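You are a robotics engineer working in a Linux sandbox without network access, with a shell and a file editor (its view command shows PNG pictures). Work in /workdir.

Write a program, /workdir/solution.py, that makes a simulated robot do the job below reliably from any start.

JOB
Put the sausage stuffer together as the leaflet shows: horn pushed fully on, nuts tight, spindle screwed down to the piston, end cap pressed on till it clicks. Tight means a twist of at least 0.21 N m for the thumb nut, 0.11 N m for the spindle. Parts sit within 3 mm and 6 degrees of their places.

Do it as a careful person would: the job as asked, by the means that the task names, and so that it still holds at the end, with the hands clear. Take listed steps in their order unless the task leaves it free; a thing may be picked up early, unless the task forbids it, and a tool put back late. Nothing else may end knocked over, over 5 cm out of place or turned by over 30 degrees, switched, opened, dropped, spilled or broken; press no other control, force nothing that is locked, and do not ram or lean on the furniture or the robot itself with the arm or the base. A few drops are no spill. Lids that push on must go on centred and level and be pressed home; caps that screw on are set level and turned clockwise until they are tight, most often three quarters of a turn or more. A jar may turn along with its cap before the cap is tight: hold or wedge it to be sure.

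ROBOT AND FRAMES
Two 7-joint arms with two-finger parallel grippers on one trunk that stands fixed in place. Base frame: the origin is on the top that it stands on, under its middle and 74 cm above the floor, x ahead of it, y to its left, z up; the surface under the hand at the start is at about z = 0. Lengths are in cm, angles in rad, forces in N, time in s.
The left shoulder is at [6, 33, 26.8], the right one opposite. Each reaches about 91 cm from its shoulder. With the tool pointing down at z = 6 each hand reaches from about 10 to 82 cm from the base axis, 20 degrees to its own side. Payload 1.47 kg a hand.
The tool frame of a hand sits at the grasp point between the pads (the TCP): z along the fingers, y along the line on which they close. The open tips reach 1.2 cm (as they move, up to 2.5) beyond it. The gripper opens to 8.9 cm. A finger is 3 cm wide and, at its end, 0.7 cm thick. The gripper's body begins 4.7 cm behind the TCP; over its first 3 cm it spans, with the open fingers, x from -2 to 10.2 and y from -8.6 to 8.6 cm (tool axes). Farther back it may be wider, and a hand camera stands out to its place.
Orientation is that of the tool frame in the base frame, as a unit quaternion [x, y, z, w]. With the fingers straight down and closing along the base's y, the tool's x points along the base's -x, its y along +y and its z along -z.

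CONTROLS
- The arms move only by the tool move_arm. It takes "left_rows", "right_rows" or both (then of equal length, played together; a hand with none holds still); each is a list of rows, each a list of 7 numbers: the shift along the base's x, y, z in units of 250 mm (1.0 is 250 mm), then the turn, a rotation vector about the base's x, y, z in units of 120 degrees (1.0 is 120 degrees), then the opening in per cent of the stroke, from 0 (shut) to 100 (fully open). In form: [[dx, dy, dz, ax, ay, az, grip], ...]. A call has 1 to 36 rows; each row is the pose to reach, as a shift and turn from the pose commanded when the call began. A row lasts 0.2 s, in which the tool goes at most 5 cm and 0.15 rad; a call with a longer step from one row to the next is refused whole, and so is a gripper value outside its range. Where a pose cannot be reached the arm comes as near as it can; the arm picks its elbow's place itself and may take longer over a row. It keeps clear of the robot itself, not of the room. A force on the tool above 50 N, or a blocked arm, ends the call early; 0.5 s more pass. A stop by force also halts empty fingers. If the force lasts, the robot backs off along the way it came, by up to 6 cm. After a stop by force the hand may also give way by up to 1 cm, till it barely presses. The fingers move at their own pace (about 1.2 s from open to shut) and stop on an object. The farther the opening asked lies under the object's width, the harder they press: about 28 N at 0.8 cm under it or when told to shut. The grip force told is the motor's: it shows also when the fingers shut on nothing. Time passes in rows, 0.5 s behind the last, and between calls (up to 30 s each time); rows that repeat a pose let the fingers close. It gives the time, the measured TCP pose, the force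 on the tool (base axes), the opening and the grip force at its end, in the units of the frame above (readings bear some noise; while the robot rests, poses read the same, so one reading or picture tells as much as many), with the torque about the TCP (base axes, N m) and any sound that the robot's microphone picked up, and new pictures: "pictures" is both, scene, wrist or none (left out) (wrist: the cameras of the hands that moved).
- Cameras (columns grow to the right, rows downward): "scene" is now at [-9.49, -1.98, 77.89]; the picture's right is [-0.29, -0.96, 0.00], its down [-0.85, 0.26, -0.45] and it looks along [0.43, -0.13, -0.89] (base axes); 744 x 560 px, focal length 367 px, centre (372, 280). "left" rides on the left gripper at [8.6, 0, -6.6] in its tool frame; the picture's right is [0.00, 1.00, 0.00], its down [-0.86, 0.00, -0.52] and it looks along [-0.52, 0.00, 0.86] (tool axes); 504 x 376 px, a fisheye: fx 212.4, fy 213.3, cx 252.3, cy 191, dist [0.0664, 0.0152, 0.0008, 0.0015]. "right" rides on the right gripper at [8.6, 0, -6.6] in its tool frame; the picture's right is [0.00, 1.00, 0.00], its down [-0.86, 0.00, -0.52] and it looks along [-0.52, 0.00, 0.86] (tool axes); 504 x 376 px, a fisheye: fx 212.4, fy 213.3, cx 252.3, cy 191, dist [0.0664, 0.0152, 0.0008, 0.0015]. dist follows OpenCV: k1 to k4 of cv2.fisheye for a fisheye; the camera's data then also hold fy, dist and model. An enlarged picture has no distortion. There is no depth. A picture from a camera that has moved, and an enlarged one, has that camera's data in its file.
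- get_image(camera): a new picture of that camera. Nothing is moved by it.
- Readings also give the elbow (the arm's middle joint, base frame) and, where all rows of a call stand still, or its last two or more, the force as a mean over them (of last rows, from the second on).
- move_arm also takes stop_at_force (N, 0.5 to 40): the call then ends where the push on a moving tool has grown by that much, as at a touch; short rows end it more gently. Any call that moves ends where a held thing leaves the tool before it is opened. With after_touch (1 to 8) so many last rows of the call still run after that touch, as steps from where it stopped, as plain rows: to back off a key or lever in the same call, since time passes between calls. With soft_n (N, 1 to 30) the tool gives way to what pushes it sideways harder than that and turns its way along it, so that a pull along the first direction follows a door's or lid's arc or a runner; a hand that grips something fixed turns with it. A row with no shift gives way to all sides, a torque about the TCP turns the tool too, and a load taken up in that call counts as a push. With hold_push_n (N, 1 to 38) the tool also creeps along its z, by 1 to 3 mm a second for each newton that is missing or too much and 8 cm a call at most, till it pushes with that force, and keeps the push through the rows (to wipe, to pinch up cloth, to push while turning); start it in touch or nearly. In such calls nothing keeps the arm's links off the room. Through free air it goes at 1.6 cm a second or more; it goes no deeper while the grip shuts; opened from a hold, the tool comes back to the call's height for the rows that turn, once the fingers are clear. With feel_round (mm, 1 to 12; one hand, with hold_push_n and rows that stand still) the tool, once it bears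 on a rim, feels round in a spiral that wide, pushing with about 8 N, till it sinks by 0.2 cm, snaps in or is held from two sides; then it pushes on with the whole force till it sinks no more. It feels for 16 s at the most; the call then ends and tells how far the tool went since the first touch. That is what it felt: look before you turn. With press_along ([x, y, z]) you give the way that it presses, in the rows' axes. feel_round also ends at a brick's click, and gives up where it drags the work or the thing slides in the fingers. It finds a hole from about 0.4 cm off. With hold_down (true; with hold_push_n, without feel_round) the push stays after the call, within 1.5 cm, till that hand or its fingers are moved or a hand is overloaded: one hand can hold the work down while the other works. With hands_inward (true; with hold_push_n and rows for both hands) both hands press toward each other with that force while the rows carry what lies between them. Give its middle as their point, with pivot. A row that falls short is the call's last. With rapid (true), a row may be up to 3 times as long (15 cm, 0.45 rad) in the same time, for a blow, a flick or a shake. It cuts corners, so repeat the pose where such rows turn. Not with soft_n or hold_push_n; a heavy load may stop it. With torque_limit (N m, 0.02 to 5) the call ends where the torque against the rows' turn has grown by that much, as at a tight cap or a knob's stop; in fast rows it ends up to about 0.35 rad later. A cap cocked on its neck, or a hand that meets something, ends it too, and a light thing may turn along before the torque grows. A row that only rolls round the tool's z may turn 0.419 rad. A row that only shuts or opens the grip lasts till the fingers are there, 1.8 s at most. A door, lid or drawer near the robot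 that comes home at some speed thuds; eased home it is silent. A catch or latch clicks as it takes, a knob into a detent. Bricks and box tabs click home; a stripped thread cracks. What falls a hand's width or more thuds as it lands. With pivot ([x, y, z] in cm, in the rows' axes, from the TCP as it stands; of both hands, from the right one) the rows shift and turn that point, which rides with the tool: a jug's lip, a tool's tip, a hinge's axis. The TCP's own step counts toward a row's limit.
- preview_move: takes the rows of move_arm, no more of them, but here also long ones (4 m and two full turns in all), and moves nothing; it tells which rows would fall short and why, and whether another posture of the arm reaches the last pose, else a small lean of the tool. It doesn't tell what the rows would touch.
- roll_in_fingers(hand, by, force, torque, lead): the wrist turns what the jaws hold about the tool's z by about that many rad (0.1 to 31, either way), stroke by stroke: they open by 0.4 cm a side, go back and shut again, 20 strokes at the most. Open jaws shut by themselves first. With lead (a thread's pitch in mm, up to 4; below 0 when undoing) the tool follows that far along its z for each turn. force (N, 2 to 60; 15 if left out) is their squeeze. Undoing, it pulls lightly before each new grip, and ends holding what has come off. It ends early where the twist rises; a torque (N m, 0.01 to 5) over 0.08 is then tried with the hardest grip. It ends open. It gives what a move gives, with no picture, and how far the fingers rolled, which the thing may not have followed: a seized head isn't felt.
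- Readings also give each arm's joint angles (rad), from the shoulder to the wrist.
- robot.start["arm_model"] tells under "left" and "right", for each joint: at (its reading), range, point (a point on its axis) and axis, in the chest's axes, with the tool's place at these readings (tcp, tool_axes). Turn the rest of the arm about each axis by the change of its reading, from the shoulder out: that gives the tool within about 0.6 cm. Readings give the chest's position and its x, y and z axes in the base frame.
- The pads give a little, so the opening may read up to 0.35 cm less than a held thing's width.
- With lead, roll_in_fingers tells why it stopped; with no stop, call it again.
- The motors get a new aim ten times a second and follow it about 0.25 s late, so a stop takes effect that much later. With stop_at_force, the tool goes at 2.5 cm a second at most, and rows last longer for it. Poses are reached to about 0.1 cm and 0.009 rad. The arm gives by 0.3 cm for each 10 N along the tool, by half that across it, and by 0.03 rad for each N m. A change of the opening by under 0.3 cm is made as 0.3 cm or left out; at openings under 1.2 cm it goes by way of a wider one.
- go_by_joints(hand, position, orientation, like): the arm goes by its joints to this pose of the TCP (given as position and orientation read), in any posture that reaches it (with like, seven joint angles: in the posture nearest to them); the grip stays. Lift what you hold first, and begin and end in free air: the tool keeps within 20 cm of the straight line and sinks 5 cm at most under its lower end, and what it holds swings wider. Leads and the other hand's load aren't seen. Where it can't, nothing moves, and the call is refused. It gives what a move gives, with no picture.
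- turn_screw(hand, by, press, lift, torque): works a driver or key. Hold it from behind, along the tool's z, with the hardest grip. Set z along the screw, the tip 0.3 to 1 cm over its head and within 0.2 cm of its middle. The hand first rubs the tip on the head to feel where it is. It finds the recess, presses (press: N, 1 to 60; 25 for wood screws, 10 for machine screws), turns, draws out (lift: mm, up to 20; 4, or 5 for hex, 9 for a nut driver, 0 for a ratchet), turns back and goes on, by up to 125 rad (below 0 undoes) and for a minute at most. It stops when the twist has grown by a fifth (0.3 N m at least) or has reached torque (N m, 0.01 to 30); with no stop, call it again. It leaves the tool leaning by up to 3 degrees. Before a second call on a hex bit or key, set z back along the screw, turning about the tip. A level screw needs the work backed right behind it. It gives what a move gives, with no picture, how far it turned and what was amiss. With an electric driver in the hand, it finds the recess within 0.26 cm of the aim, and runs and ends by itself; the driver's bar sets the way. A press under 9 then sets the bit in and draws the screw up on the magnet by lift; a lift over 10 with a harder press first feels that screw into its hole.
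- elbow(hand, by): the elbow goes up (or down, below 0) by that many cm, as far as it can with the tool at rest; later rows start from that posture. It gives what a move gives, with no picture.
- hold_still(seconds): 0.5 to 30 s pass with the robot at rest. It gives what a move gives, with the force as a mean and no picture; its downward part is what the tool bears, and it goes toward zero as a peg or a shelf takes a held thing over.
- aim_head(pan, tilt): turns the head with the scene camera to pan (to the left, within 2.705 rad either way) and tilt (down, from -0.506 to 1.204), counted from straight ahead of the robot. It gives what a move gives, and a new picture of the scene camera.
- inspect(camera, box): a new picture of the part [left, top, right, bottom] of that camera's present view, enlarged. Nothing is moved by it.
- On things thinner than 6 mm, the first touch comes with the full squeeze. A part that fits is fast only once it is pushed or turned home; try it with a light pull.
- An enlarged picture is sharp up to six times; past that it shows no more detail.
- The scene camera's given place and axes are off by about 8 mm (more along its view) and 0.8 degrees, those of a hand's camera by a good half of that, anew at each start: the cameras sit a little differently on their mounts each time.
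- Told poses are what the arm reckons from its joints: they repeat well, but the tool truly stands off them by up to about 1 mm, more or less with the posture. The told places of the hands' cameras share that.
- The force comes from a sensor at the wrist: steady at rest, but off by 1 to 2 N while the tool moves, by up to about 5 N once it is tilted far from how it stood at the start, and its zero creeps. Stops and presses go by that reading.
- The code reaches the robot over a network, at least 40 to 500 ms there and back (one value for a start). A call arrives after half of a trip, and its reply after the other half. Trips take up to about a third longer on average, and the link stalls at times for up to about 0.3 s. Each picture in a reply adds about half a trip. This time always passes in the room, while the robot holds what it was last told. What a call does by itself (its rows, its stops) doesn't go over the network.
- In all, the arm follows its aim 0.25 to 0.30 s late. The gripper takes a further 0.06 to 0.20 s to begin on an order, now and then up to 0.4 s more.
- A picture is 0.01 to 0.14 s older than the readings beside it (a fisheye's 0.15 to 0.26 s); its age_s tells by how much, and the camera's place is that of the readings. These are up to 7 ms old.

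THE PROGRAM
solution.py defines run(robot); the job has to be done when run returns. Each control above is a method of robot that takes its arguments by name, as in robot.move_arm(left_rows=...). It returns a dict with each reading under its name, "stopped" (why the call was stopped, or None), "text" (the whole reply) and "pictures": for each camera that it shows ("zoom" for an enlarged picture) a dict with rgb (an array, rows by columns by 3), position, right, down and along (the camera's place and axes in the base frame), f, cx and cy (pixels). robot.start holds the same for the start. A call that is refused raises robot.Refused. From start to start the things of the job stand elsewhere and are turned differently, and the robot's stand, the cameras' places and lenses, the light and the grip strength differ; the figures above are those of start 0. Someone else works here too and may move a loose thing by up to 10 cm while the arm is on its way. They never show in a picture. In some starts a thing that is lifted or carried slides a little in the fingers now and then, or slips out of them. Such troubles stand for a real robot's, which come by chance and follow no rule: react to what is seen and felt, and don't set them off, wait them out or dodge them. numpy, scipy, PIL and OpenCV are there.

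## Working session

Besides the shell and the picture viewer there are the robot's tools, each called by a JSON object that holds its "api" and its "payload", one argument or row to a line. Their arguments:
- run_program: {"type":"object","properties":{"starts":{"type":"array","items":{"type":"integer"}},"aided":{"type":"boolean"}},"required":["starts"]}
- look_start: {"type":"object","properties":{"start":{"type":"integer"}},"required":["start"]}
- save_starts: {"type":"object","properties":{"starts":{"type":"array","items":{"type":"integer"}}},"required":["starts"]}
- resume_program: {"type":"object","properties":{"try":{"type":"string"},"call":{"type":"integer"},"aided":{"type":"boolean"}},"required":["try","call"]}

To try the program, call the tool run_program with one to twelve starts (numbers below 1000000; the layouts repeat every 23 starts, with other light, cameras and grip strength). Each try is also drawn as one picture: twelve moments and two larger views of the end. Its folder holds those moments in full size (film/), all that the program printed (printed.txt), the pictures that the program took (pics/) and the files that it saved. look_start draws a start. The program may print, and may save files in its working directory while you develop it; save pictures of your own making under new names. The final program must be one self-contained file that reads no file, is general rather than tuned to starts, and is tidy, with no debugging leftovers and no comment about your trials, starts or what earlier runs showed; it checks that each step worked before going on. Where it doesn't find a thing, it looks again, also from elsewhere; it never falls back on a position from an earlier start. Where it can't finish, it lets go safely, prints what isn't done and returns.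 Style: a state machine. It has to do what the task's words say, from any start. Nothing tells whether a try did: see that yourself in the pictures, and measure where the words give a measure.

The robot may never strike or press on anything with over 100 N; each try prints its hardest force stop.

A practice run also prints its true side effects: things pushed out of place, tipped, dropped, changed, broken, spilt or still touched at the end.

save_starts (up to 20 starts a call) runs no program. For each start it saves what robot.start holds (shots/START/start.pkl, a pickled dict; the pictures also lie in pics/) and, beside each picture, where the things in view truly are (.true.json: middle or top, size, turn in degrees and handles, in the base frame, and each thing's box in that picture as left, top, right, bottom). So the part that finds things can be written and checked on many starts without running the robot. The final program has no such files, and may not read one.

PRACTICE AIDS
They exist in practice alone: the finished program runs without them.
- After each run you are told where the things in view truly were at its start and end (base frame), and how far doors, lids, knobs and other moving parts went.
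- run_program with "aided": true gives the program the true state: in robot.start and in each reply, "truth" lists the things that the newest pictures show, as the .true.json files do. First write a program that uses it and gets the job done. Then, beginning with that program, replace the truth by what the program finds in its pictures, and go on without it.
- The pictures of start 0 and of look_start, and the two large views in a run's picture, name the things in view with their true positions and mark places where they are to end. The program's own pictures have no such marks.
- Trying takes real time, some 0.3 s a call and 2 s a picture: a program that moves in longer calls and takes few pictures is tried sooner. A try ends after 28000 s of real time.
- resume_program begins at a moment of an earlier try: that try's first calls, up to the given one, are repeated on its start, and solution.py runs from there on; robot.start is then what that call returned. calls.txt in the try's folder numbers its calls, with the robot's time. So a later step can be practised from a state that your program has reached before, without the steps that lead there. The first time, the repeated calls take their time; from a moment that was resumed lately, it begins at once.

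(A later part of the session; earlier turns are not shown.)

```bash
cd /workdir; cat src/a_geometry.py src/b_pictures.py
```

```text
from dataclasses import dataclass, field
from itertools import product

import cv2
import numpy as np
from scipy.spatial import ConvexHull
from scipy.spatial.transform import Rotation

PI = np.pi
UP = np.array([0.0, 0.0, 1.0])
HANDS = ("left", "right")


# ------------------------------------------------------------------ geometry

def vec(*values):
    return np.array(values, float)


def unit(v):
    return v / np.maximum(np.linalg.norm(v, axis=-1, keepdims=True), 1e-12)


def wrap(angle, period=2 * PI):
    return (angle + period / 2) % period - period / 2


def turn(rotvec):
    return Rotation.from_rotvec(rotvec).as_matrix()


def turn_of(matrix):
    return Rotation.from_matrix(matrix).as_rotvec()


def heading(angle):
    return vec(np.cos(angle), np.sin(angle), 0)


def level_grid(xs, ys, z=0.0):
    return np.stack(np.broadcast_arrays(xs[:, None], ys[None], z), -1).astype(float)


class Pose:
    """A place and an attitude; `a @ b` is pose or points b, given in a's frame."""

    def __init__(self, p=(0, 0, 0), R=None):
        self.p = np.array(p, float)
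        self.R = np.eye(3) if R is None else R

    @classmethod
    def flat(cls, x, y, z=0.0, yaw=0.0):
        return cls((x, y, z), turn(yaw * UP))

    def __matmul__(self, other):
        if isinstance(other, Pose):
            return Pose(self.p + self.R @ other.p, self.R @ other.R)
        return np.asarray(other, float) @ self.R.T + self.p

    def inverse(self):
        return Pose(-self.R.T @ self.p, self.R.T)

    def shifted(self, shift):
        return Pose(self.p + shift, self.R)

    def nudged(self, step):
        """Shifted by step[:3] and turned by step[3:], both in its own axes."""
        return self @ Pose(step[:3], turn(step[3:]))

    @property
    def yaw(self):
        return np.arctan2(self.R[1, 0] - self.R[0, 1], self.R[0, 0] + self.R[1, 1])

    @property
    def tilt(self):
        return np.arccos(np.clip(self.R[2, 2], -1, 1))


def tool_down(p, yaw, lean=0.0):
    """Fingers down, camera looking toward `yaw`; `lean` swings the fingers that way."""
    return Pose(p, turn(yaw * UP) @ turn(vec(0, -lean, 0)) @ np.diag([-1.0, 1.0, -1.0]))


def tool_lean(tool):
    return PI - tool.tilt


def tool_yaw(tool):
    return np.arctan2(-tool.R[0, 1], tool.R[1, 1])


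class Solids:
    """Upright boxes and cylinders, each in a pose, that tell their distance to points."""

    def __init__(self, items):
        self.items = list(items)
        self.centre = np.array([pose.p for pose, _, _ in self.items]).reshape(-1, 3)
        self.axes = np.array([pose.R for pose, _, _ in self.items]).reshape(-1, 3, 3)
        self.half = np.array([half for _, half, _ in self.items], float).reshape(-1, 3)
        self.radius = np.array([radius for _, _, radius in self.items], float)

    def distance(self, points):
        best = np.full(points.shape[:-1], 99.0)
        for centre, axes, half, radius in zip(self.centre, self.axes, self.half, self.radius):
            q = np.abs((points - centre) @ axes) - half
            x, y, z = q[..., 0], q[..., 1], q[..., 2]
            side = np.hypot(np.maximum(x, 0), np.maximum(y, 0)) + np.minimum(np.maximum(x, y), 0) - radius
            gap = np.hypot(np.maximum(side, 0), np.maximum(z, 0)) + np.minimum(np.maximum(side, z), 0)
            best = np.minimum(best, gap)
        return best


def box(x, y, z):
    """A solid spanning these (low, high) ranges."""
    spans = np.array([x, y, z], float)
    return Pose(spans.mean(1)), (spans[:, 1] - spans[:, 0]) / 2, 0.0


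def drum(radius, z0, z1, x=0.0, y=0.0):
    return Pose((x, y, (z0 + z1) / 2)), vec(0, 0, (z1 - z0) / 2), radius


def placed(pose, solids):
    return [(pose @ own, half, radius) for own, half, radius in solids]


# ------------------------------------------------------------------ pictures

FAINT = 5.0         # a step of colour, per pixel, that half counts as an edge


class Picture:
    """An undistorted picture and its camera; `mount` corrects the camera's told pose."""

    def __init__(self, data, mount=np.zeros(6)):
        self.rgb = np.asarray(data["rgb"], np.uint8)
        axes = np.array([data["right"], data["down"], data["along"]], float).T
        self.told = Pose(data["position"], turn(turn_of(axes)))
        self.camera = self.told.nudged(mount)
        self.f = data["f"]
        self.centre = vec(data["cx"], data["cy"]) - 0.5
        self.size = vec(self.rgb.shape[1], self.rgb.shape[0])
        self.smooth = cv2.GaussianBlur(self.rgb.astype(np.float32), (0, 0), 0.8)
        self.fields = {}

    def project(self, points, camera=None):
        camera = camera or self.camera
        local = (points - camera.p) @ camera.R
        return self.centre + self.f * local[..., :2] / np.maximum(local[..., 2:], 1e-3)

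    def inside(self, pixels, margin=2):
        return np.all((pixels >= margin) & (pixels < self.size - 1 - margin), -1)

    def on_level(self, pixels, z):
        rays = np.concatenate([(pixels - self.centre) / self.f, np.ones_like(pixels[..., :1])], -1) @ self.camera.R.T
        return self.camera.p + rays * ((z - self.camera.p[2]) / rays[..., 2:])

    def scale(self, point):
        """Pixels to the centimetre at a point."""
        return self.f / ((point - self.camera.p) @ self.camera.R[:, 2])

    def edge_field(self, blur):
        """For each pixel, the doubled direction of its colour step, with a length from 0 (none) to 1 (clear)."""
        if blur not in self.fields:
            steps = np.zeros(self.rgb.shape[:2] + (2,), np.float32)
            for channel in cv2.split(self.rgb):
                image = cv2.GaussianBlur(channel.astype(np.float32), (0, 0), blur)
                dx, dy = (cv2.Sobel(image, cv2.CV_32F, *order, scale=blur / 8) for order in ((1, 0), (0, 1)))
                steps[..., 0] += dx * dx - dy * dy
                steps[..., 1] += 2 * dx * dy
            steps /= np.hypot(steps[..., :1], steps[..., 1:]) + FAINT ** 2
            self.fields = {blur: steps}
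        return self.fields[blur]


def resized(data, factor):
    rgb = cv2.resize(np.asarray(data["rgb"], np.uint8), None, fx=factor, fy=factor,
                     interpolation=cv2.INTER_AREA if factor < 1 else cv2.INTER_LINEAR)
    return {**data, "rgb": rgb, **{key: factor * data[key] for key in ("f", "cx", "cy")}}


def sample(image, pixels):
    flat = np.asarray(pixels, np.float32).reshape(-1, 2)
    rows = -(-len(flat) // 1024)
    grid = np.resize(flat, (rows, 1024, 2))
    values = cv2.remap(image, grid, None, cv2.INTER_LINEAR, borderMode=cv2.BORDER_REPLICATE)
    return values.reshape((-1,) + image.shape[2:])[:len(flat)].reshape(pixels.shape[:-1] + image.shape[2:])


def lens_pixels(lens, local):
    """Pixels of points (in camera axes) in a camera's own, unenlarged view."""
    out = np.maximum(np.hypot(local[:, 0], local[:, 1]), 1e-9)
    angle = np.arctan2(out, local[:, 2])
    if lens.get("model") == "fisheye":
        radius = angle * (1 + sum(k * angle ** (2 * i + 2) for i, k in enumerate(lens["dist"])))
    else:
        radius = np.tan(np.minimum(angle, 1.5))
    return vec(lens["cx"], lens["cy"]) + vec(lens["f"], lens.get("fy", lens["f"])) * local[:, :2] * (radius / out)[:, None]


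# ------------------------------------------------------- outlines and fitting

def circle(radius, z, x=0.0, y=0.0, count=40):
    angle = (np.arange(count) + 0.5) * 2 * PI / count
    out = np.stack([np.cos(angle), np.sin(angle), 0 * angle], 1)
    return vec(x, y, z) + radius * out, np.cross(UP, out)


def line(a, b, count=12):
    a, b = np.array(a, float), np.array(b, float)
    share = (np.arange(count)[:, None] + 1) / (count + 1)
    return a + share * (b - a), np.tile(unit(b - a), (count, 1))


def polygon(corners, z, count=12):
    corners = [(*corner, z) for corner in corners]
    sides = [line(a, b, count) for a, b in zip(corners, corners[1:] + corners[:1])]
    return np.concatenate([p for p, _ in sides]), np.concatenate([t for _, t in sides])


def moved(pose, edge):
    return pose @ edge[0], edge[1] @ pose.R.T


class Flank:
    """The two sides of a cone frustum as they show from an eye; the cone stands on the z axis of `pose`."""

    def __init__(self, r0, z0, r1, z1, pose=Pose(), count=8):
        self.r0, self.z0, self.r1, self.z1, self.pose, self.count = r0, z0, r1, z1, pose, count

    def edge(self, eye):
        eye = self.pose.inverse() @ eye
        radius_at_eye = self.r0 + (self.r1 - self.r0) * (eye[2] - self.z0) / (self.z1 - self.z0)
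        spread = np.arccos(np.clip(radius_at_eye / max(np.hypot(*eye[:2]), 1e-6), -1, 1))
        outs = [heading(np.arctan2(eye[1], eye[0]) + side * spread) for side in (-1, 1)]
        sides = [line(out * self.r0 + self.z0 * UP, out * self.r1 + self.z1 * UP, self.count) for out in outs]
        return moved(self.pose, [np.concatenate(both) for both in zip(*sides)])


class Brow:
    """The far half of a level circle: the outline of a dome."""

    def __init__(self, radius, z):
        self.points, self.tangents = circle(radius, z)

    def edge(self, eye):
        far = np.argsort(self.points[:, :2] @ eye[:2])[:len(self.points) // 2]
        return self.points[far], self.tangents[far]


class Shape:
    """A rigid thing: the edges that show from above, the solids that fill it, the turn about its z after which it
    looks the same, the further edges that tell it from the side, and points of each of its colours."""

    lies = Pose()

    def __init__(self, edges, solids, period=0.0, sides=(), **marks):
        self.edges, self.solids, self.period, self.sides = edges, solids, period, list(sides)
        self.marks = {colour: np.array(points, float) for colour, points in marks.items()}

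    def outline(self, eye):
        edges = self.edges + self.sides * bool(unit(eye)[2] < 0.5)
        edges = [edge if isinstance(edge, tuple) else edge.edge(eye) for edge in edges]
        return np.concatenate([p for p, _ in edges]), np.concatenate([t for _, t in edges])

    def resting(self, R):
        """The pose with this attitude in which it just touches the table."""
        return Pose(UP * max(np.abs(own.R[2]) @ half + radius * np.sin(own.tilt) - own.p[2]
                             for own, half, radius in placed(Pose(R=R), self.solids)), R)

    def bounds(self, margin=0.0):
        """Corners of the box round its edges."""
        points = self.outline(vec(30, 20, 50))[0]
        low, high = points.min(0) - margin, points.max(0) + margin
        return np.array([(x, y, z) for x in (low[0], high[0]) for y in (low[1], high[1]) for z in (low[2], high[2])])


class Group(Shape):
    """Shapes in their poses, as one rigid thing; only edges within `radius` of its origin count."""

    def __init__(self, members, radius=np.inf):
        super().__init__([], [solid for shape, pose in members for solid in placed(pose, shape.solids)], 2 * PI)
        self.members, self.radius = members, radius
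        for shape, pose in members:
            for colour, points in shape.marks.items():
                self.marks[colour] = np.r_[self.marks.get(colour, np.zeros((0, 3))), pose @ points]

    def outline(self, eye):
        edges = [moved(pose, shape.outline(pose.inverse() @ eye)) for shape, pose in self.members]
        points, tangents = (np.concatenate(both) for both in zip(*edges))
        near = np.linalg.norm(points, axis=1) < self.radius
        return points[near], tangents[near]


class Fallen(Group):
    """A shape tipped over by `tilt` toward `side`, with the middle of its marks over the origin. The marks are
    given inside of it, and lifted to its top."""

    def __init__(self, shape, tilt, side=0.0, **marks):
        lies = shape.resting(turn(tilt * heading(side + PI / 2)))
        self.lies = lies.shifted(-np.mean(lies @ np.concatenate(list(marks.values())), 0) * vec(1, 1, 0))
        super().__init__([(shape, self.lies)])
        columns = {colour: (self.lies @ points)[:, None] + np.arange(6, 0, -0.05)[:, None] * UP
                   for colour, points in marks.items()}
        self.marks = {colour: np.array([column[np.argmax(Solids(self.solids).distance(column) < 0.05)] for column in some])
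                      for colour, some in columns.items()}


RAY_STEPS = np.r_[0.12, 0.25, 0.45, np.arange(0.7, 6, 0.35), np.arange(6, 24, 0.6)]


def hidden(points, eye, solids):
    """Which points lie behind a solid, as seen from the eye."""
    to_eye = eye - points
    steps = np.minimum(RAY_STEPS, np.linalg.norm(to_eye, axis=1)[:, None] - 1.0)
    return Solids(solids).distance(points[:, None] + steps[..., None] * unit(to_eye)[:, None]).min(1) < -0.03


def covered(picture, points, solids, margin):
    """Like `hidden`, for many points: those within `margin` of a solid's image that lie lower than its top."""
    pixels, behind = picture.project(points), np.zeros(len(points), bool)
    for pose, half, radius in solids:
        corners = np.array(list(product(*zip(-half, half))))
        hull = pose @ (corners[:, None] + circle(radius, 0, count=12)[0]).reshape(-1, 3)
        if ((hull - picture.camera.p) @ picture.camera.R[:, 2]).min() > 0.5:
            sides = ConvexHull(picture.project(hull)).equations
            inside = (pixels @ sides[:, :2].T + sides[:, 2]).max(1) < margin * picture.scale(pose.p)
            behind |= inside & (points[:, 2] < hull[:, 2].max())
    return behind


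def visible_outline(picture, shape, pose, screens=(), camera=None):
    """Points and tangents (in the shape's frame) of the edges that a picture should show."""
    camera = camera or picture.camera
    points, tangents = shape.outline(pose.inverse() @ camera.p)
    world = pose @ points
    shown = picture.inside(picture.project(world, camera), 4)
    shown &= ~hidden(world, camera.p, placed(pose, shape.solids) + list(screens))
    return points[shown], tangents[shown]


def across(picture, pose, points, tangents, camera=None):
    """Pixels of edge points and the unit directions across the edges there."""
    pixels = picture.project(pose @ points, camera)
    along = unit(picture.project(pose @ (points + 0.01 * tangents), camera) - pixels)
    return pixels, along[:, ::-1] * vec(-1, 1)


def find_edges(picture, pixels, normals, reach):
    """Offsets along the normals to the clearest step of colour within reach, and how clear it is (0 to 1)."""
    offsets = np.arange(-reach - 1.5, reach + 1.6, 0.5)
    along = normals[:, ::-1] * vec(1, -1)
    grid = (pixels[:, None, None] + offsets[:, None, None] * normals[:, None, None]
            + np.linspace(-3, 3, 5)[:, None] * along[:, None, None])
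    profile = sample(picture.smooth, grid).mean(2)
    slope = np.linalg.norm(profile[:, 4:] - profile[:, :-4], axis=-1) / 2
    offsets = offsets[3:-3]
    before, here, after = slope[:, :-2], slope[:, 1:-1], slope[:, 2:]
    peaks = np.where((here >= before) & (here > after), np.sqrt(here) * np.exp(-0.5 * (offsets / reach) ** 2), 0)
    rows, best = np.arange(len(pixels)), peaks.argmax(1)
    before, here, after = before[rows, best], here[rows, best], after[rows, best]
    shift = 0.25 * (before - after) / np.minimum(before - 2 * here + after, -1e-6)
    clarity = here ** 2 / (here ** 2 + FAINT ** 2) * (peaks[rows, best] > 0)
    return offsets[best] + np.clip(shift, -0.5, 0.5), clarity


def adjust(shape, pictures, unpack, spread, reaches, screens):
    """Robust least squares of an outline on the pictures' edges. `unpack` turns the unknowns, which are
    expected within `spread` of zero, into the shape's pose and the cameras. Gives them and the support."""
    spread = np.array(spread, float)
    free = np.flatnonzero(spread)
    x, support = np.zeros(len(spread)), 0.0
    for reach in reaches:
        pose, cameras = unpack(x)
        marks, clarity = [], []
        for picture, camera in zip(pictures, cameras):
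            points, tangents = visible_outline(picture, shape, pose, screens, camera)
            if len(points) < 6:
                return x, 0.0
            pixels, normals = across(picture, pose, points, tangents, camera)
            offsets, clear = find_edges(picture, pixels, normals, reach)
            marks.append((points, pixels + offsets[:, None] * normals, normals))
            clarity.append(clear)
        clarity = np.concatenate(clarity)

        def misses(values):
            at, eyes = unpack(values)
            return np.concatenate([np.sum((picture.project(at @ points, eye) - edges) * normals, 1)
                                   for picture, eye, (points, edges, normals) in zip(pictures, eyes, marks)])

        miss = misses(x)
        J = np.stack([(misses(x + 1e-4 * np.eye(len(x))[i]) - miss) / 1e-4 for i in free], 1)
        step = np.zeros(len(free))
        for width in (0.8, 0.6, 0.45, 0.35, 0.3, 0.3):
            weight = clarity / (1 + ((miss + J @ step) / (width * reach)) ** 2) ** 2
            step = -np.linalg.solve(J.T @ (weight[:, None] * J) + np.diag(spread[free] ** -2),
                                    J.T @ (weight * miss) + x[free] / spread[free] ** 2)
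        x[free] += step
        support = np.mean(clarity * (np.abs(miss + J @ step) < 1.2))
    return x, support


WIDE = 10, 7, 5, 4, 3, 2.5      # pixels within which edges are sought, round after round, from a rough guess


def fit(shape, pose, pictures, spread, screens=(), reaches=(7, 5, 3, 2.5)):
    """The pose near the given one that lays a shape on the pictures' edges, and the share of it that they bear out."""
    cameras = [picture.camera for picture in pictures]
    x, support = adjust(shape, pictures, lambda x: (pose.nudged(x), cameras), spread, reaches, screens)
    return pose.nudged(x), support


LEVEL = np.eye(3)[:2]


def search(picture, shape, poses, radius, screens=(), axes=LEVEL):
    """The best match of a shape within `radius` (along the given axes) of any of these poses, and its score."""
    scale = picture.scale(poses[0].p)
    step = max(2.5 / scale, radius / 28)
    steps = picture.edge_field(round(0.9 * step * scale) / 2)
    ticks = np.arange(-int(radius / step), int(radius / step) + 1) * step
    shifts = np.array(list(product(ticks, repeat=len(axes)))) @ axes
    shifts = shifts[np.linalg.norm(shifts, axis=1) <= radius + 1e-6]
    likely = 1 - 0.2 * np.sum(shifts ** 2, 1) / radius ** 2
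    best = poses[0], 0.0
    for pose in poses:
        points, tangents = visible_outline(picture, shape, pose, screens)
        if len(points) < 6:
            continue
        normals = across(picture, pose, points, tangents)[1]
        wanted = np.stack([normals[:, 0] ** 2 - normals[:, 1] ** 2, 2 * normals[:, 0] * normals[:, 1]], 1)
        pixels = picture.project((pose @ points) + shifts[:, None])
        scores = likely * np.mean(np.sum(sample(steps, pixels) * wanted, 2) * picture.inside(pixels), 1)
        if scores.max() > best[1]:
            best = pose.shifted(shifts[scores.argmax()]), scores.max()
    return best


# ------------------------------------------------------------------- colours

WOOD = vec(0.28, -0.37)
COLOURS = {"wood": (0, 0), "light": (-0.27, 0.34), "red": (0.97, 0.27), "brass": (0.05, -0.95), "meat": (0.16, 0.22)}


def tint(rgb):
    """Colour without brightness: the logarithms of red and of blue against green."""
    logs = np.log(rgb + 4)
    return np.stack([logs[..., 0] - logs[..., 1], logs[..., 2] - logs[..., 1]], -1)


def colour_maps(picture, table):
    """For each colour, where the picture shows it. The wood at these points of the table sets the white balance."""
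    pixels = picture.project(table)
    wood = sample(picture.smooth, pixels)
    wood = wood[picture.inside(pixels) & (np.linalg.norm(tint(wood) - WOOD, axis=1) < 0.3)]
    wood = wood if len(wood) else 90 * np.exp([[WOOD[0], 0, WOOD[1]]])
    centres = (np.median(tint(wood), 0) + list(COLOURS.values())).astype(np.float32)
    nearest = np.concatenate([np.argmin(np.sum((tint(strip)[:, :, None] - centres) ** 2, 3), 2).astype(np.uint8)
                              for strip in np.array_split(picture.smooth, 20)])
    maps = {colour: nearest == index for index, colour in enumerate(COLOURS)}
    dark = picture.smooth[..., 1] < 0.74 * np.median(wood[:, 1])
    maps["black"], maps["light"] = maps["light"] & dark, maps["light"] & ~dark
    maps["meat"] |= maps["light"]       # glare pales it
    blur = 0.15 * picture.scale(table.mean(0))
    return {colour: cv2.GaussianBlur(shown * np.uint8(255), (0, 0), blur) for colour, shown in maps.items()}


def coloured(picture, maps, colour, points):
    """How much of a colour shows at each of these points, from 0 to 1."""
    pixels = picture.project(points)
    return sample(maps[colour], pixels) * picture.inside(pixels) / 255


def open_marks(shape, pose):
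    """The marks of a shape that show from above, in their places."""
    marks = {colour: pose @ points for colour, points in shape.marks.items()}
    marks = {colour: points[~hidden(points, pose.p + 200 * UP, placed(pose, shape.solids))]
             for colour, points in marks.items()}
    return {colour: points for colour, points in marks.items() if len(points) > 2}


def colour_match(picture, maps, shape, pose, screens):
    """The share of a shape's marks that have their colour, for the colour that does worst."""
    shares = []
    for colour, points in open_marks(shape, pose).items():
        shown = picture.inside(picture.project(points))
        shown &= ~hidden(points, picture.camera.p, placed(pose, shape.solids) + screens)
        shares.append(np.sum(shown * coloured(picture, maps, colour, points)) / max(shown.sum(), 0.6 * len(points)))
    return min(shares)


def proposals(picture, maps, shape, yaws, spots):
    """How well the colours on and round a shape fit, for each of these turns on each of these spots."""
    def share(colour, points, where):
        return coloured(picture, maps, colour, points + where[:, None]).mean(1) if len(where) else np.zeros(0)

    rim = shape.bounds(1.5)[[0, 2, 4, 6]] * vec(1, 1, 0)
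    rim = np.r_[rim, (rim + rim[[1, 3, 0, 2]]) / 2]
    scores = np.zeros((len(yaws), len(spots)))
    for row, yaw in zip(scores, yaws):
        marks = open_marks(shape, Pose.flat(0, 0, 0, yaw))
        alive, score = np.arange(len(spots)), np.ones(len(spots))
        for colour, points in marks.items():
            for some, least in ((points[::3], 0.1), (points, 0.4)):
                match = share(colour, some, spots[alive])
                alive, score, match = alive[match > least], score[match > least], match[match > least]
            score = np.minimum(score, match)
        around = 0 if "wood" in marks else share(next(iter(marks)), Pose.flat(0, 0, 0, yaw) @ rim, spots[alive])
        row[alive] = score * (1 - 0.8 * around)
    return scores


def sightings(picture, maps, shape, spots, screens):
    """Poses in which a shape may lie on these spots: proposed by its colours, then laid on the picture's edges.
    Each comes with the share of its outline that is borne out."""
    size, period = np.abs(shape.bounds()[:, :2]).max(), shape.period
    yaws = np.arange(0, max(period, 0.1), PI / 12)
    scores = proposals(picture, maps, shape, yaws, spots)
    turns = np.linspace(-0.2, 0.2, 3 + 2 * int(size / 2)) if period else (0,)
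    large = size > 9        # enough to show how far the camera is off its told height and tilt
    spread = np.r_[0.5 + large, 0.5 + large, vec(1.2, 0.012, 0.012) * large, 0.1 * bool(period)]
    found, least = [], max(0.3, 0.55 * scores.max(initial=0))
    while scores.max(initial=0) > least and len(found) < 10:
        row, index = np.unravel_index(scores.argmax(), scores.shape)
        poses = [Pose.flat(*spots[index], yaws[row] + more) for more in turns]
        pose = search(picture, shape, poses, 0.7 + 0.15 * size, screens)[0]
        pose, support = fit(shape, pose, [picture], spread, screens, WIDE if large else WIDE[3:])
        found.append((Pose.flat(*pose.p[:2], spots[index, 2], pose.yaw), support))
        scores[np.ix_(np.abs(wrap(yaws - yaws[row], period or 1)) < 0.4,
                      np.linalg.norm(spots - spots[index], axis=1) < 1.2 + 0.25 * size)] = 0
    return found
```

```bash
cd /workdir; cat src/c_parts.py
```

```text
# --------------------------------------------------------------------- parts
# Each part's frame lies on its axis at its underside; the horn's lies in its middle, with y toward its socket.

def rectangle(half_x, half_y):
    return [(-half_x, -half_y), (half_x, -half_y), (half_x, half_y), (-half_x, half_y)]


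def hexagon(radius):
    return [tuple(radius * heading(k * PI / 3)[:2]) for k in range(6)]


def dots(radius, z, count=8):
    return circle(radius, z, count=count)[0]


def lying(z):
    """A frame at this height whose z runs along -y."""
    return Pose((0, 0, z), turn(vec(PI / 2, 0, 0)))


PLATE_TOP, SHOULDER, STUD_TOP = 1.8, 13.0, 15.8
POST_X, AXIS_Y, DISH_Y = 5.8, 4.5, -6.3
SPOUT_Z, SPOUT_END = 4.2, 6.42
POSTS = [Pose((x, AXIS_Y, 0)) for x in (-POST_X, POST_X)]

BASE = Shape(
    [polygon(rectangle(7.97, 9.465), PLATE_TOP, 20), circle(3.205, PLATE_TOP, 0, AXIS_Y),
     circle(2.51, PLATE_TOP, 0, DISH_Y)]
    + [edge for post in POSTS for edge in (moved(post, circle(0.8, SHOULDER, count=24)),
                                           moved(post, circle(0.29, STUD_TOP, count=12)),
                                           Flank(0.4, SHOULDER + 0.3, 0.4, 15.2, post, 6))],
    [box((-8, 8), (-9.5, 9.5), (0, PLATE_TOP)), box((1, 1.7), (0.5, 1.1), (0, 6)), box((-1.7, -1), (0.5, 1.1), (0, 6))]
    + [solid for post in POSTS for solid in placed(post, [drum(0.8, 0, SHOULDER), drum(0.4, 0, 15.4),
                                                          drum(0.29, 0, STUD_TOP)])],
    2 * PI, red=list(product((-7.2, -4, 4, 7.2), (-8.7, -3, 1.5, 8.7), [PLATE_TOP])))
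DISH = Shape([circle(2.6, 2.2), circle(2.3, 2.2), circle(2.2, 0)], [drum(2.2, 0, 2.2), drum(2.6, 2.0, 2.2)],
             light=dots(2.1, 2.2, 12))
BARREL = Shape([circle(3.0, 10, count=28), circle(2.82, 10, count=20), circle(2.7, 9.85, count=20),
                Flank(3.0, 1, 3.0, 9, count=5), Flank(0.8, 3.3, 0.8, 6.1, lying(SPOUT_Z), 32)]
               + [moved(lying(SPOUT_Z), circle(radius, out, count=20))
                  for radius, out in ((0.54, SPOUT_END), (0.65, SPOUT_END), (0.8, 6.2))],
               [drum(3.0, 0, 9.8)] + placed(lying(SPOUT_Z), [drum(0.8, 0, 6.2), drum(0.62, 0, SPOUT_END)]),
               2 * PI, [circle(3.0, 0), Flank(3.0, 0, 3.0, 10, count=20)],
               meat=dots(1.1, 9.85), light=line((0, -3.8, 5), (0, -6.4, 5), 5)[0])
HORN = Shape([Flank(1.3, -4.1, 1.3, -1.6, lying(0)), Flank(1.3, -1.6, 0.775, 0.1, lying(0), 6),
              Flank(0.775, 0.1, 0.775, 4.1, lying(0), 12), moved(lying(0), circle(1.3, -4.1, count=24)),
              moved(lying(0), circle(0.775, 4.1, count=20))],
             placed(lying(0), [drum(1.29, -4.1, -1.6), drum(1.0, -1.6, -0.7), drum(0.765, -4.1, 4.1)]),
             2 * PI, light=[(x, y, 1.15) for x in (-0.65, 0.65) for y in (2, 3.6)] + [(0, y, 0.8) for y in (-0.5, -2, -3.6)])
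PISTON = Shape([circle(2.64, 1.2), circle(0.8, 4.2, count=16), circle(0.9, 4.1, count=24), Flank(0.9, 1.6, 0.9, 4.0)],
               [drum(2.64, 0, 1.2), drum(0.9, 0, 4.1), drum(0.8, 0, 4.2)], sides=[circle(2.64, 0)],
               light=dots(2.1, 1.2, 12))
CROSSBAR = Shape([line((-7.5, y, 1.2), (7.5, y, 1.2), 24) for y in (-1.59, 1.59)]
                 + [line((x, -1.59, 1.2), (x, 1.59, 1.2), 10) for x in (-7.5, 7.5)]
                 + [circle(0.62, 1.1, count=16)] + [circle(0.43, 1.1, x, count=16) for x in (-POST_X, POST_X)],
                 [box((-7.5, 7.5), (-1.6, 1.6), (0, 1.1))], PI, red=list(product((-7, -3, 3, 7), (-1.1, 1.1), [1.2])))
NUT = Shape([circle(1.48, 1.4, count=61), circle(0.427, 1.4, count=24)], [drum(1.48, 0, 1.4)],
            sides=[circle(1.48, 0, count=61), Flank(1.48, 0, 1.48, 1.4)], brass=dots(1.05, 1.4))
SPINDLE = Shape([circle(1.38, 8.8, count=61), Flank(0.4, 10.7, 0.4, 11.4, count=5), circle(0.3, 11.6, count=16),
                 Flank(0.6, 8.9, 0.6, 9.5, count=4), Flank(0.58, 0.2, 0.58, 7.4, count=14), circle(0.58, 0.12)],
                [drum(1.38, 7.6, 8.8), drum(0.58, 0.1, 9.6), drum(0.48, 0.1, 10.6), drum(0.39, 0.1, 11.5)],
                sides=[circle(1.38, 7.6), Flank(0.58, 0.2, 0.58, 7.4, count=25)], light=dots(1.0, 8.8))
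HEX = Shape([line((*corner, 9.6), (*corner, 10.5), 10) for corner in hexagon(0.57)] + [polygon(hexagon(0.57), 9.6, 5)],
            [drum(0.47, 9.0, 10.6), drum(0.39, 9.0, 11.5)])
RING = Shape([circle(1.3, 0.8), circle(0.643, 0.8, count=24)], [drum(1.3, 0, 0.8)], brass=dots(0.97, 0.8))
KNOB = Pose((6.4, 0, 0))
CRANK = Shape([circle(1.3, 1.0), polygon(hexagon(0.61), 1.0, 4), Flank(0.93, 0.8, 1.14, 3.8, KNOB),
               moved(KNOB, circle(0.8, 4.4, count=16)), moved(KNOB, circle(1.15, 4.0, count=24))]
              + [line((1.3, y, 0.65), (5.3, y, 0.65)) for y in (-0.69, 0.69)],
              [drum(1.3, 0, 1.0), box((0, 7.5), (-0.69, 0.69), (0, 0.65))]
              + placed(KNOB, [drum(0.93, 0, 4.1), drum(1.08, 3, 4.0)]),
              2 * PI, [circle(1.3, 0), Flank(0.93, 0.8, 1.14, 3.8, KNOB, 15)],
              black=KNOB @ dots(0.6, 4.2), light=np.r_[dots(0.95, 1.0, 6), line((1, 0, 0.65), (5.5, 0, 0.65), 3)[0]])
CAP_TOP = 1.8
CAP = Shape([Flank(1.1, 0.1, 1.1, 1.3, count=5), Brow(1.1, 1.4), circle(1.1, 0.0)], [drum(1.1, 0, 1.5)],
            black=dots(0.7, 1.5))

ON_REST = {"horn": Pose((-3.0, 0.1, 2.67)), "spindle": Pose((3.5, 0, 0.8))}
REST = Shape([polygon(rectangle(6, 5), 0.8, 12), moved(Pose((3.5, 0, 0)), polygon(rectangle(1.8, 1.8), 3.2, 6))],
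             [box((-6, 6), (-5, 5), (0, 0.8)), box((1.7, 5.3), (-1.8, 1.8), (0, 3.2))]
             + [box(x, y, (0, 2.5)) for x, y in (((-5.15, -4.4), (2.45, 3.25)), ((-1.6, -0.85), (2.45, 3.25)),
                                                 ((-5.15, -3.85), (-3.45, -2.65)), ((-2.15, -0.85), (-3.45, -2.65)))],
             wood=list(product((-5.7, -0.3, 0.7, 5.7), (-4.5, -1, 4.5), [0.8])))
LEAFLET_FACE = Pose((0, -1.98, 13.25), turn(vec(PI / 3, 0, 0)))
LEAFLET = Shape([moved(LEAFLET_FACE, polygon(rectangle(21, 15.3), 0, 30))],
                placed(LEAFLET_FACE, [box((-21, 21), (-15.3, 15.3), (-7, 0))]) + [box((-21, 21), (3, 9.7), (0, 15))],
                2 * PI, light=LEAFLET_FACE @ np.r_[line((-23, -14.3, 0), (23, -14.3, 0), 6)[0],
                                                   list(product((-20, 20), (-14, -11, -8), [0]))],
                wood=np.r_[line((-23, -11.3, 0), (23, -11.3, 0), 6)[0], list(product((-22.5, 22.5), (-9.5, -8, -6), [0]))])
TABLE_HALF = 39.0, 60.0
TABLE = Shape([polygon(rectangle(*TABLE_HALF), 0, 60)], [])

SHAPES = {"base": BASE, "dish": DISH, "barrel": BARREL, "horn": HORN, "piston": PISTON, "crossbar": CROSSBAR,
          "first nut": NUT, "second nut": NUT, "spindle": SPINDLE, "ring": RING, "crank": CRANK, "cap": CAP,
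          "rest": REST, "leaflet": LEAFLET}

NUT_FALLS = [Fallen(NUT, PI / 2, brass=list(product([0], (-0.8, 0, 0.8), (0.4, 1.0))))]
BARREL_SIDES = -0.37, PI + 0.37     # it rolls until its spout touches the table
FALLS = {
    "barrel": [Fallen(BARREL, PI / 2, side, light=np.r_[line((0, 0, 0), (0, 0, 10), 6)[0], line((0, -3, 4.2), (0, -7, 4.2), 3)[0]])
               for side in BARREL_SIDES],
    "piston": [Fallen(PISTON, tilt, light=[(0, -1.5, 0.6), (0, 1.5, 0.6), (-1.5, 0, 0.6), (0, 0, 2.8), (0, 0, 3.6)])
               for tilt in (PI / 2, 2.11)],
    "first nut": NUT_FALLS, "second nut": NUT_FALLS,
    "spindle": [Fallen(SPINDLE, 1.465, light=[(0, -0.7, 8.2), (0, 0.7, 8.2)] + [(0, 0, z) for z in (4.5, 6, 8.2, 9.8)])],
    "crank": [Fallen(CRANK, PI / 2, side, black=KNOB @ list(product((-0.4, 0.4), [0], (2, 3.4))),
                     light=[(x, 0, 0.4) for x in (-0.6, 0, 0.6, 2.5)]) for side in (-PI / 2, PI / 2)],
    "cap": [Fallen(CAP, PI / 2, black=list(product([0], (-0.5, 0, 0.5), (0.4, 1.2))))],
}


# --------------------------------------------------------------------- steps

STROKE = 8.88


def finger_reach(opening):
    """How far the finger tips stand beyond the TCP; they swing on 5.5 cm links."""
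    return np.sqrt(5.5 ** 2 - (opening / 2 - 0.89) ** 2) - 3.0


def spins(count):
    return [Pose.flat(0, 0, 0, 2 * PI * k / count) for k in range(count)]


LEANS = (0, -0.2, 0.2, -0.35, 0.35, -0.5, 0.5, -0.65, 0.65, -0.8, 0.8)
ALL_ROUND = np.arange(24) * PI / 12


@dataclass(eq=False)
class Grip:
    """A place where a part can be held: the point between the finger tips, and the part's width there."""
    tips: tuple
    width: float
    yaws: tuple = (0, PI / 12)    # directions of the hand, besides the turns that leave the part the same
    corner: float = 0.8           # a leaning hand takes the part this far toward the pads' lower corner
    slack: float = 1.4            # how much wider the fingers open to let it go
    shut: float = 0.0
    leans: tuple = LEANS
    penalty: float = 0.0

    @property
    def gape(self):
        """The opening with which the hand goes over the part."""
        return min(self.width + 1.4, STROKE)

    @property
    def loose(self):
        return min(self.width + self.slack, STROKE)

    def grasps(self, leans):
        """Tool poses in the part's frame."""
        return [tool_down(self.tips + (1.5 - self.corner) * abs(np.sin(lean)) * UP, yaw, lean)
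                @ Pose((-self.corner * np.sign(lean), 0, -finger_reach(self.width)))
                for lean, yaw in product(leans, self.yaws)]


def righting(middle, width, side=0.0, leans=(0.62, 0.8, 0.95)):
    """Slanting grips for a part that has tipped over toward `side`; `middle` is the middle of the finger tips."""
    return tuple(Grip(middle - 0.3 * heading(side) - 1.5 * np.sin(lean) * UP, width, (side + PI * flip,), corner=0,
                      leans=(-lean if flip else lean,), penalty=3) for lean in leans for flip in (False, True))


@dataclass(eq=False)
class Step:
    """How one part goes on. Distances "short" of the seat are counted along `back`, in the part's frame."""
    name: str
    partners: tuple           # what it goes on; the seat is given in the frame of the first
    seat: tuple
    entry: float              # this far short it first meets its partner
    standoff: float           # from this far short the hand looks at both
    grip: Grip                # how it is held to be put on
    spare: tuple = ()         # other grips by which it can be picked up
    alike: list = field(default_factory=lambda: spins(12))    # turns that leave it the same
    leans: tuple = (0,)       # leans of the hand with which it can be put on
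    back: tuple = (0, 0, 1)
    aside: float = 0.0        # how far along y it is held aside for the look at its partner
    play: float = 0.0         # how far it can shift sideways in its seat
    wobble: float = 0.005     # how far it can roll between the pads
    push: float = 10.0        # the force with which it goes on
    click: float = 0.0        # the force on its top that then makes it click
    pitch: float = 0.0        # of its thread, which takes it down the last `travel` cm
    travel: float = 0.0
    torque: float = 0.0
    lies: tuple = (0, 0, 0)   # the turn with which it lies on the table
    relay: float = 9.0        # the cost of laying it down to take it anew
    hangs: Pose = Pose()      # how it hangs in its seat until the next part clamps it
    braced: bool = False      # whether it is a push fit, for which the other hand has to hold the barrel

    @property
    def shape(self):
        return SHAPES[self.name]


NUT_STEP = dict(partners=("base", "crossbar"), entry=1.6, standoff=5.6, grip=Grip((0, 0, 0.3), 3.0),
                spare=righting(0.4 * UP, 3.0), pitch=0.125, travel=0.8, torque=0.33)
STEPS = [
    Step("dish", ("base",), (0, DISH_Y, 1.0), entry=0.9, standoff=12, grip=Grip((0, 0, 1.1), 5.2, shut=4.6),
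         play=0.3, wobble=0.12, push=5),
    Step("barrel", ("base",), (0, AXIS_Y, 1.0), entry=5.2, standoff=12, grip=Grip((0, 0, 8.0), 6.0, ALL_ROUND[:13]),
         spare=sum((righting(7 * UP, 6.0, side) for side in BARREL_SIDES), (Grip((0, 0, 8.0), 6.0, ALL_ROUND[13:]),)),
         alike=spins(1), play=0.25, push=8),
    Step("horn", ("barrel",), (0, -8.2, SPOUT_Z), entry=2.3, standoff=5.4,
         grip=Grip((0, 1.7, -0.9), 2.6, (PI / 2,), corner=0, slack=0.8),
         spare=(Grip((0, 0, -0.5), 8.2, (0, PI), corner=0),)
         + tuple(Grip((0, 0.55, -0.9), 2.56, (side * PI / 2,), corner=0, leans=side * vec(0, -0.2, -0.35, -0.5), penalty=8)
                 for side in (-1, 1)),
         alike=[Pose(R=turn(vec(0, roll, 0))) for roll in (0, -0.35, 0.35, -0.6, 0.6)], leans=LEANS[:5],
         back=(0, -1, 0), play=0.25, push=36, braced=True, lies=(0.092, 0, 0)),
    Step("piston", ("barrel",), (0, 0, 6.8), entry=3.2, standoff=8.5, grip=Grip((0, 0, 2.9), 1.8, slack=0.8),
         spare=righting(2.9 * UP, 1.8, leans=(0.8, 1.2, 1.45))),
    Step("crossbar", ("base",), (0, AXIS_Y, SHOULDER), entry=2.8, standoff=6.8, grip=Grip((0, 0, 0.2), 3.2, (0,)),
         spare=tuple(Grip((x, 0, 0.2), 3.2, (0,), penalty=0.7 * abs(x)) for x in (-3, 3, -5.5, 5.5)),
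         alike=spins(2), aside=6.0, push=12),
    Step("first nut", seat=(POST_X, AXIS_Y, 14.2), **NUT_STEP),
    Step("second nut", seat=(-POST_X, AXIS_Y, 14.2), **NUT_STEP),
    Step("spindle", ("crossbar",), (0, 0, -0.8), entry=2.0, standoff=5.0, grip=Grip((0, 0, 6.7), 2.8, (0,), corner=0),
         leans=LEANS, pitch=0.175, travel=1.0, torque=0.22, lies=(0, 1.465, 0), relay=40),
    Step("ring", ("spindle",), (0, 0, 8.8), entry=2.8, standoff=6.8, grip=Grip((0, 0, 0.2), 2.6)),
    Step("crank", ("spindle", "ring"), (0, 0, 9.6), entry=2.0, standoff=6.0, grip=Grip((0, 0, 0.2), 2.32, (0, PI)),
         spare=(Grip(KNOB @ (1.8 * UP), 2.25, ALL_ROUND[::2], penalty=4.5),)
         + righting(KNOB @ (2.4 * UP), 2.25, -PI / 2) + righting(KNOB @ (2.4 * UP), 2.25, PI / 2),
         alike=spins(1), aside=3.5, hangs=Pose((0, 0, 0.19), turn(vec(0, 0.15, 0)))),
    Step("cap", ("spindle", "crank"), (0, 0, 10.6), entry=1.0, standoff=5.0, grip=Grip((0, 0, 0.3), 2.2),
         spare=righting(0.4 * UP, 2.2), click=38),
]

# Closed fingers on the rear half of the barrel's rim, in the barrel's frame.
BRACES = [tool_down(2.6 * heading(side) + 10.1 * UP, side + skew + PI * (lean > 0), lean) @ Pose((0, 0, -finger_reach(0)))
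          for side in np.radians(np.arange(15, 166, 25)) for skew in (0, -0.6, 0.6) for lean in (0.25, 0.5, 0.75, -0.3, -0.6)]
```

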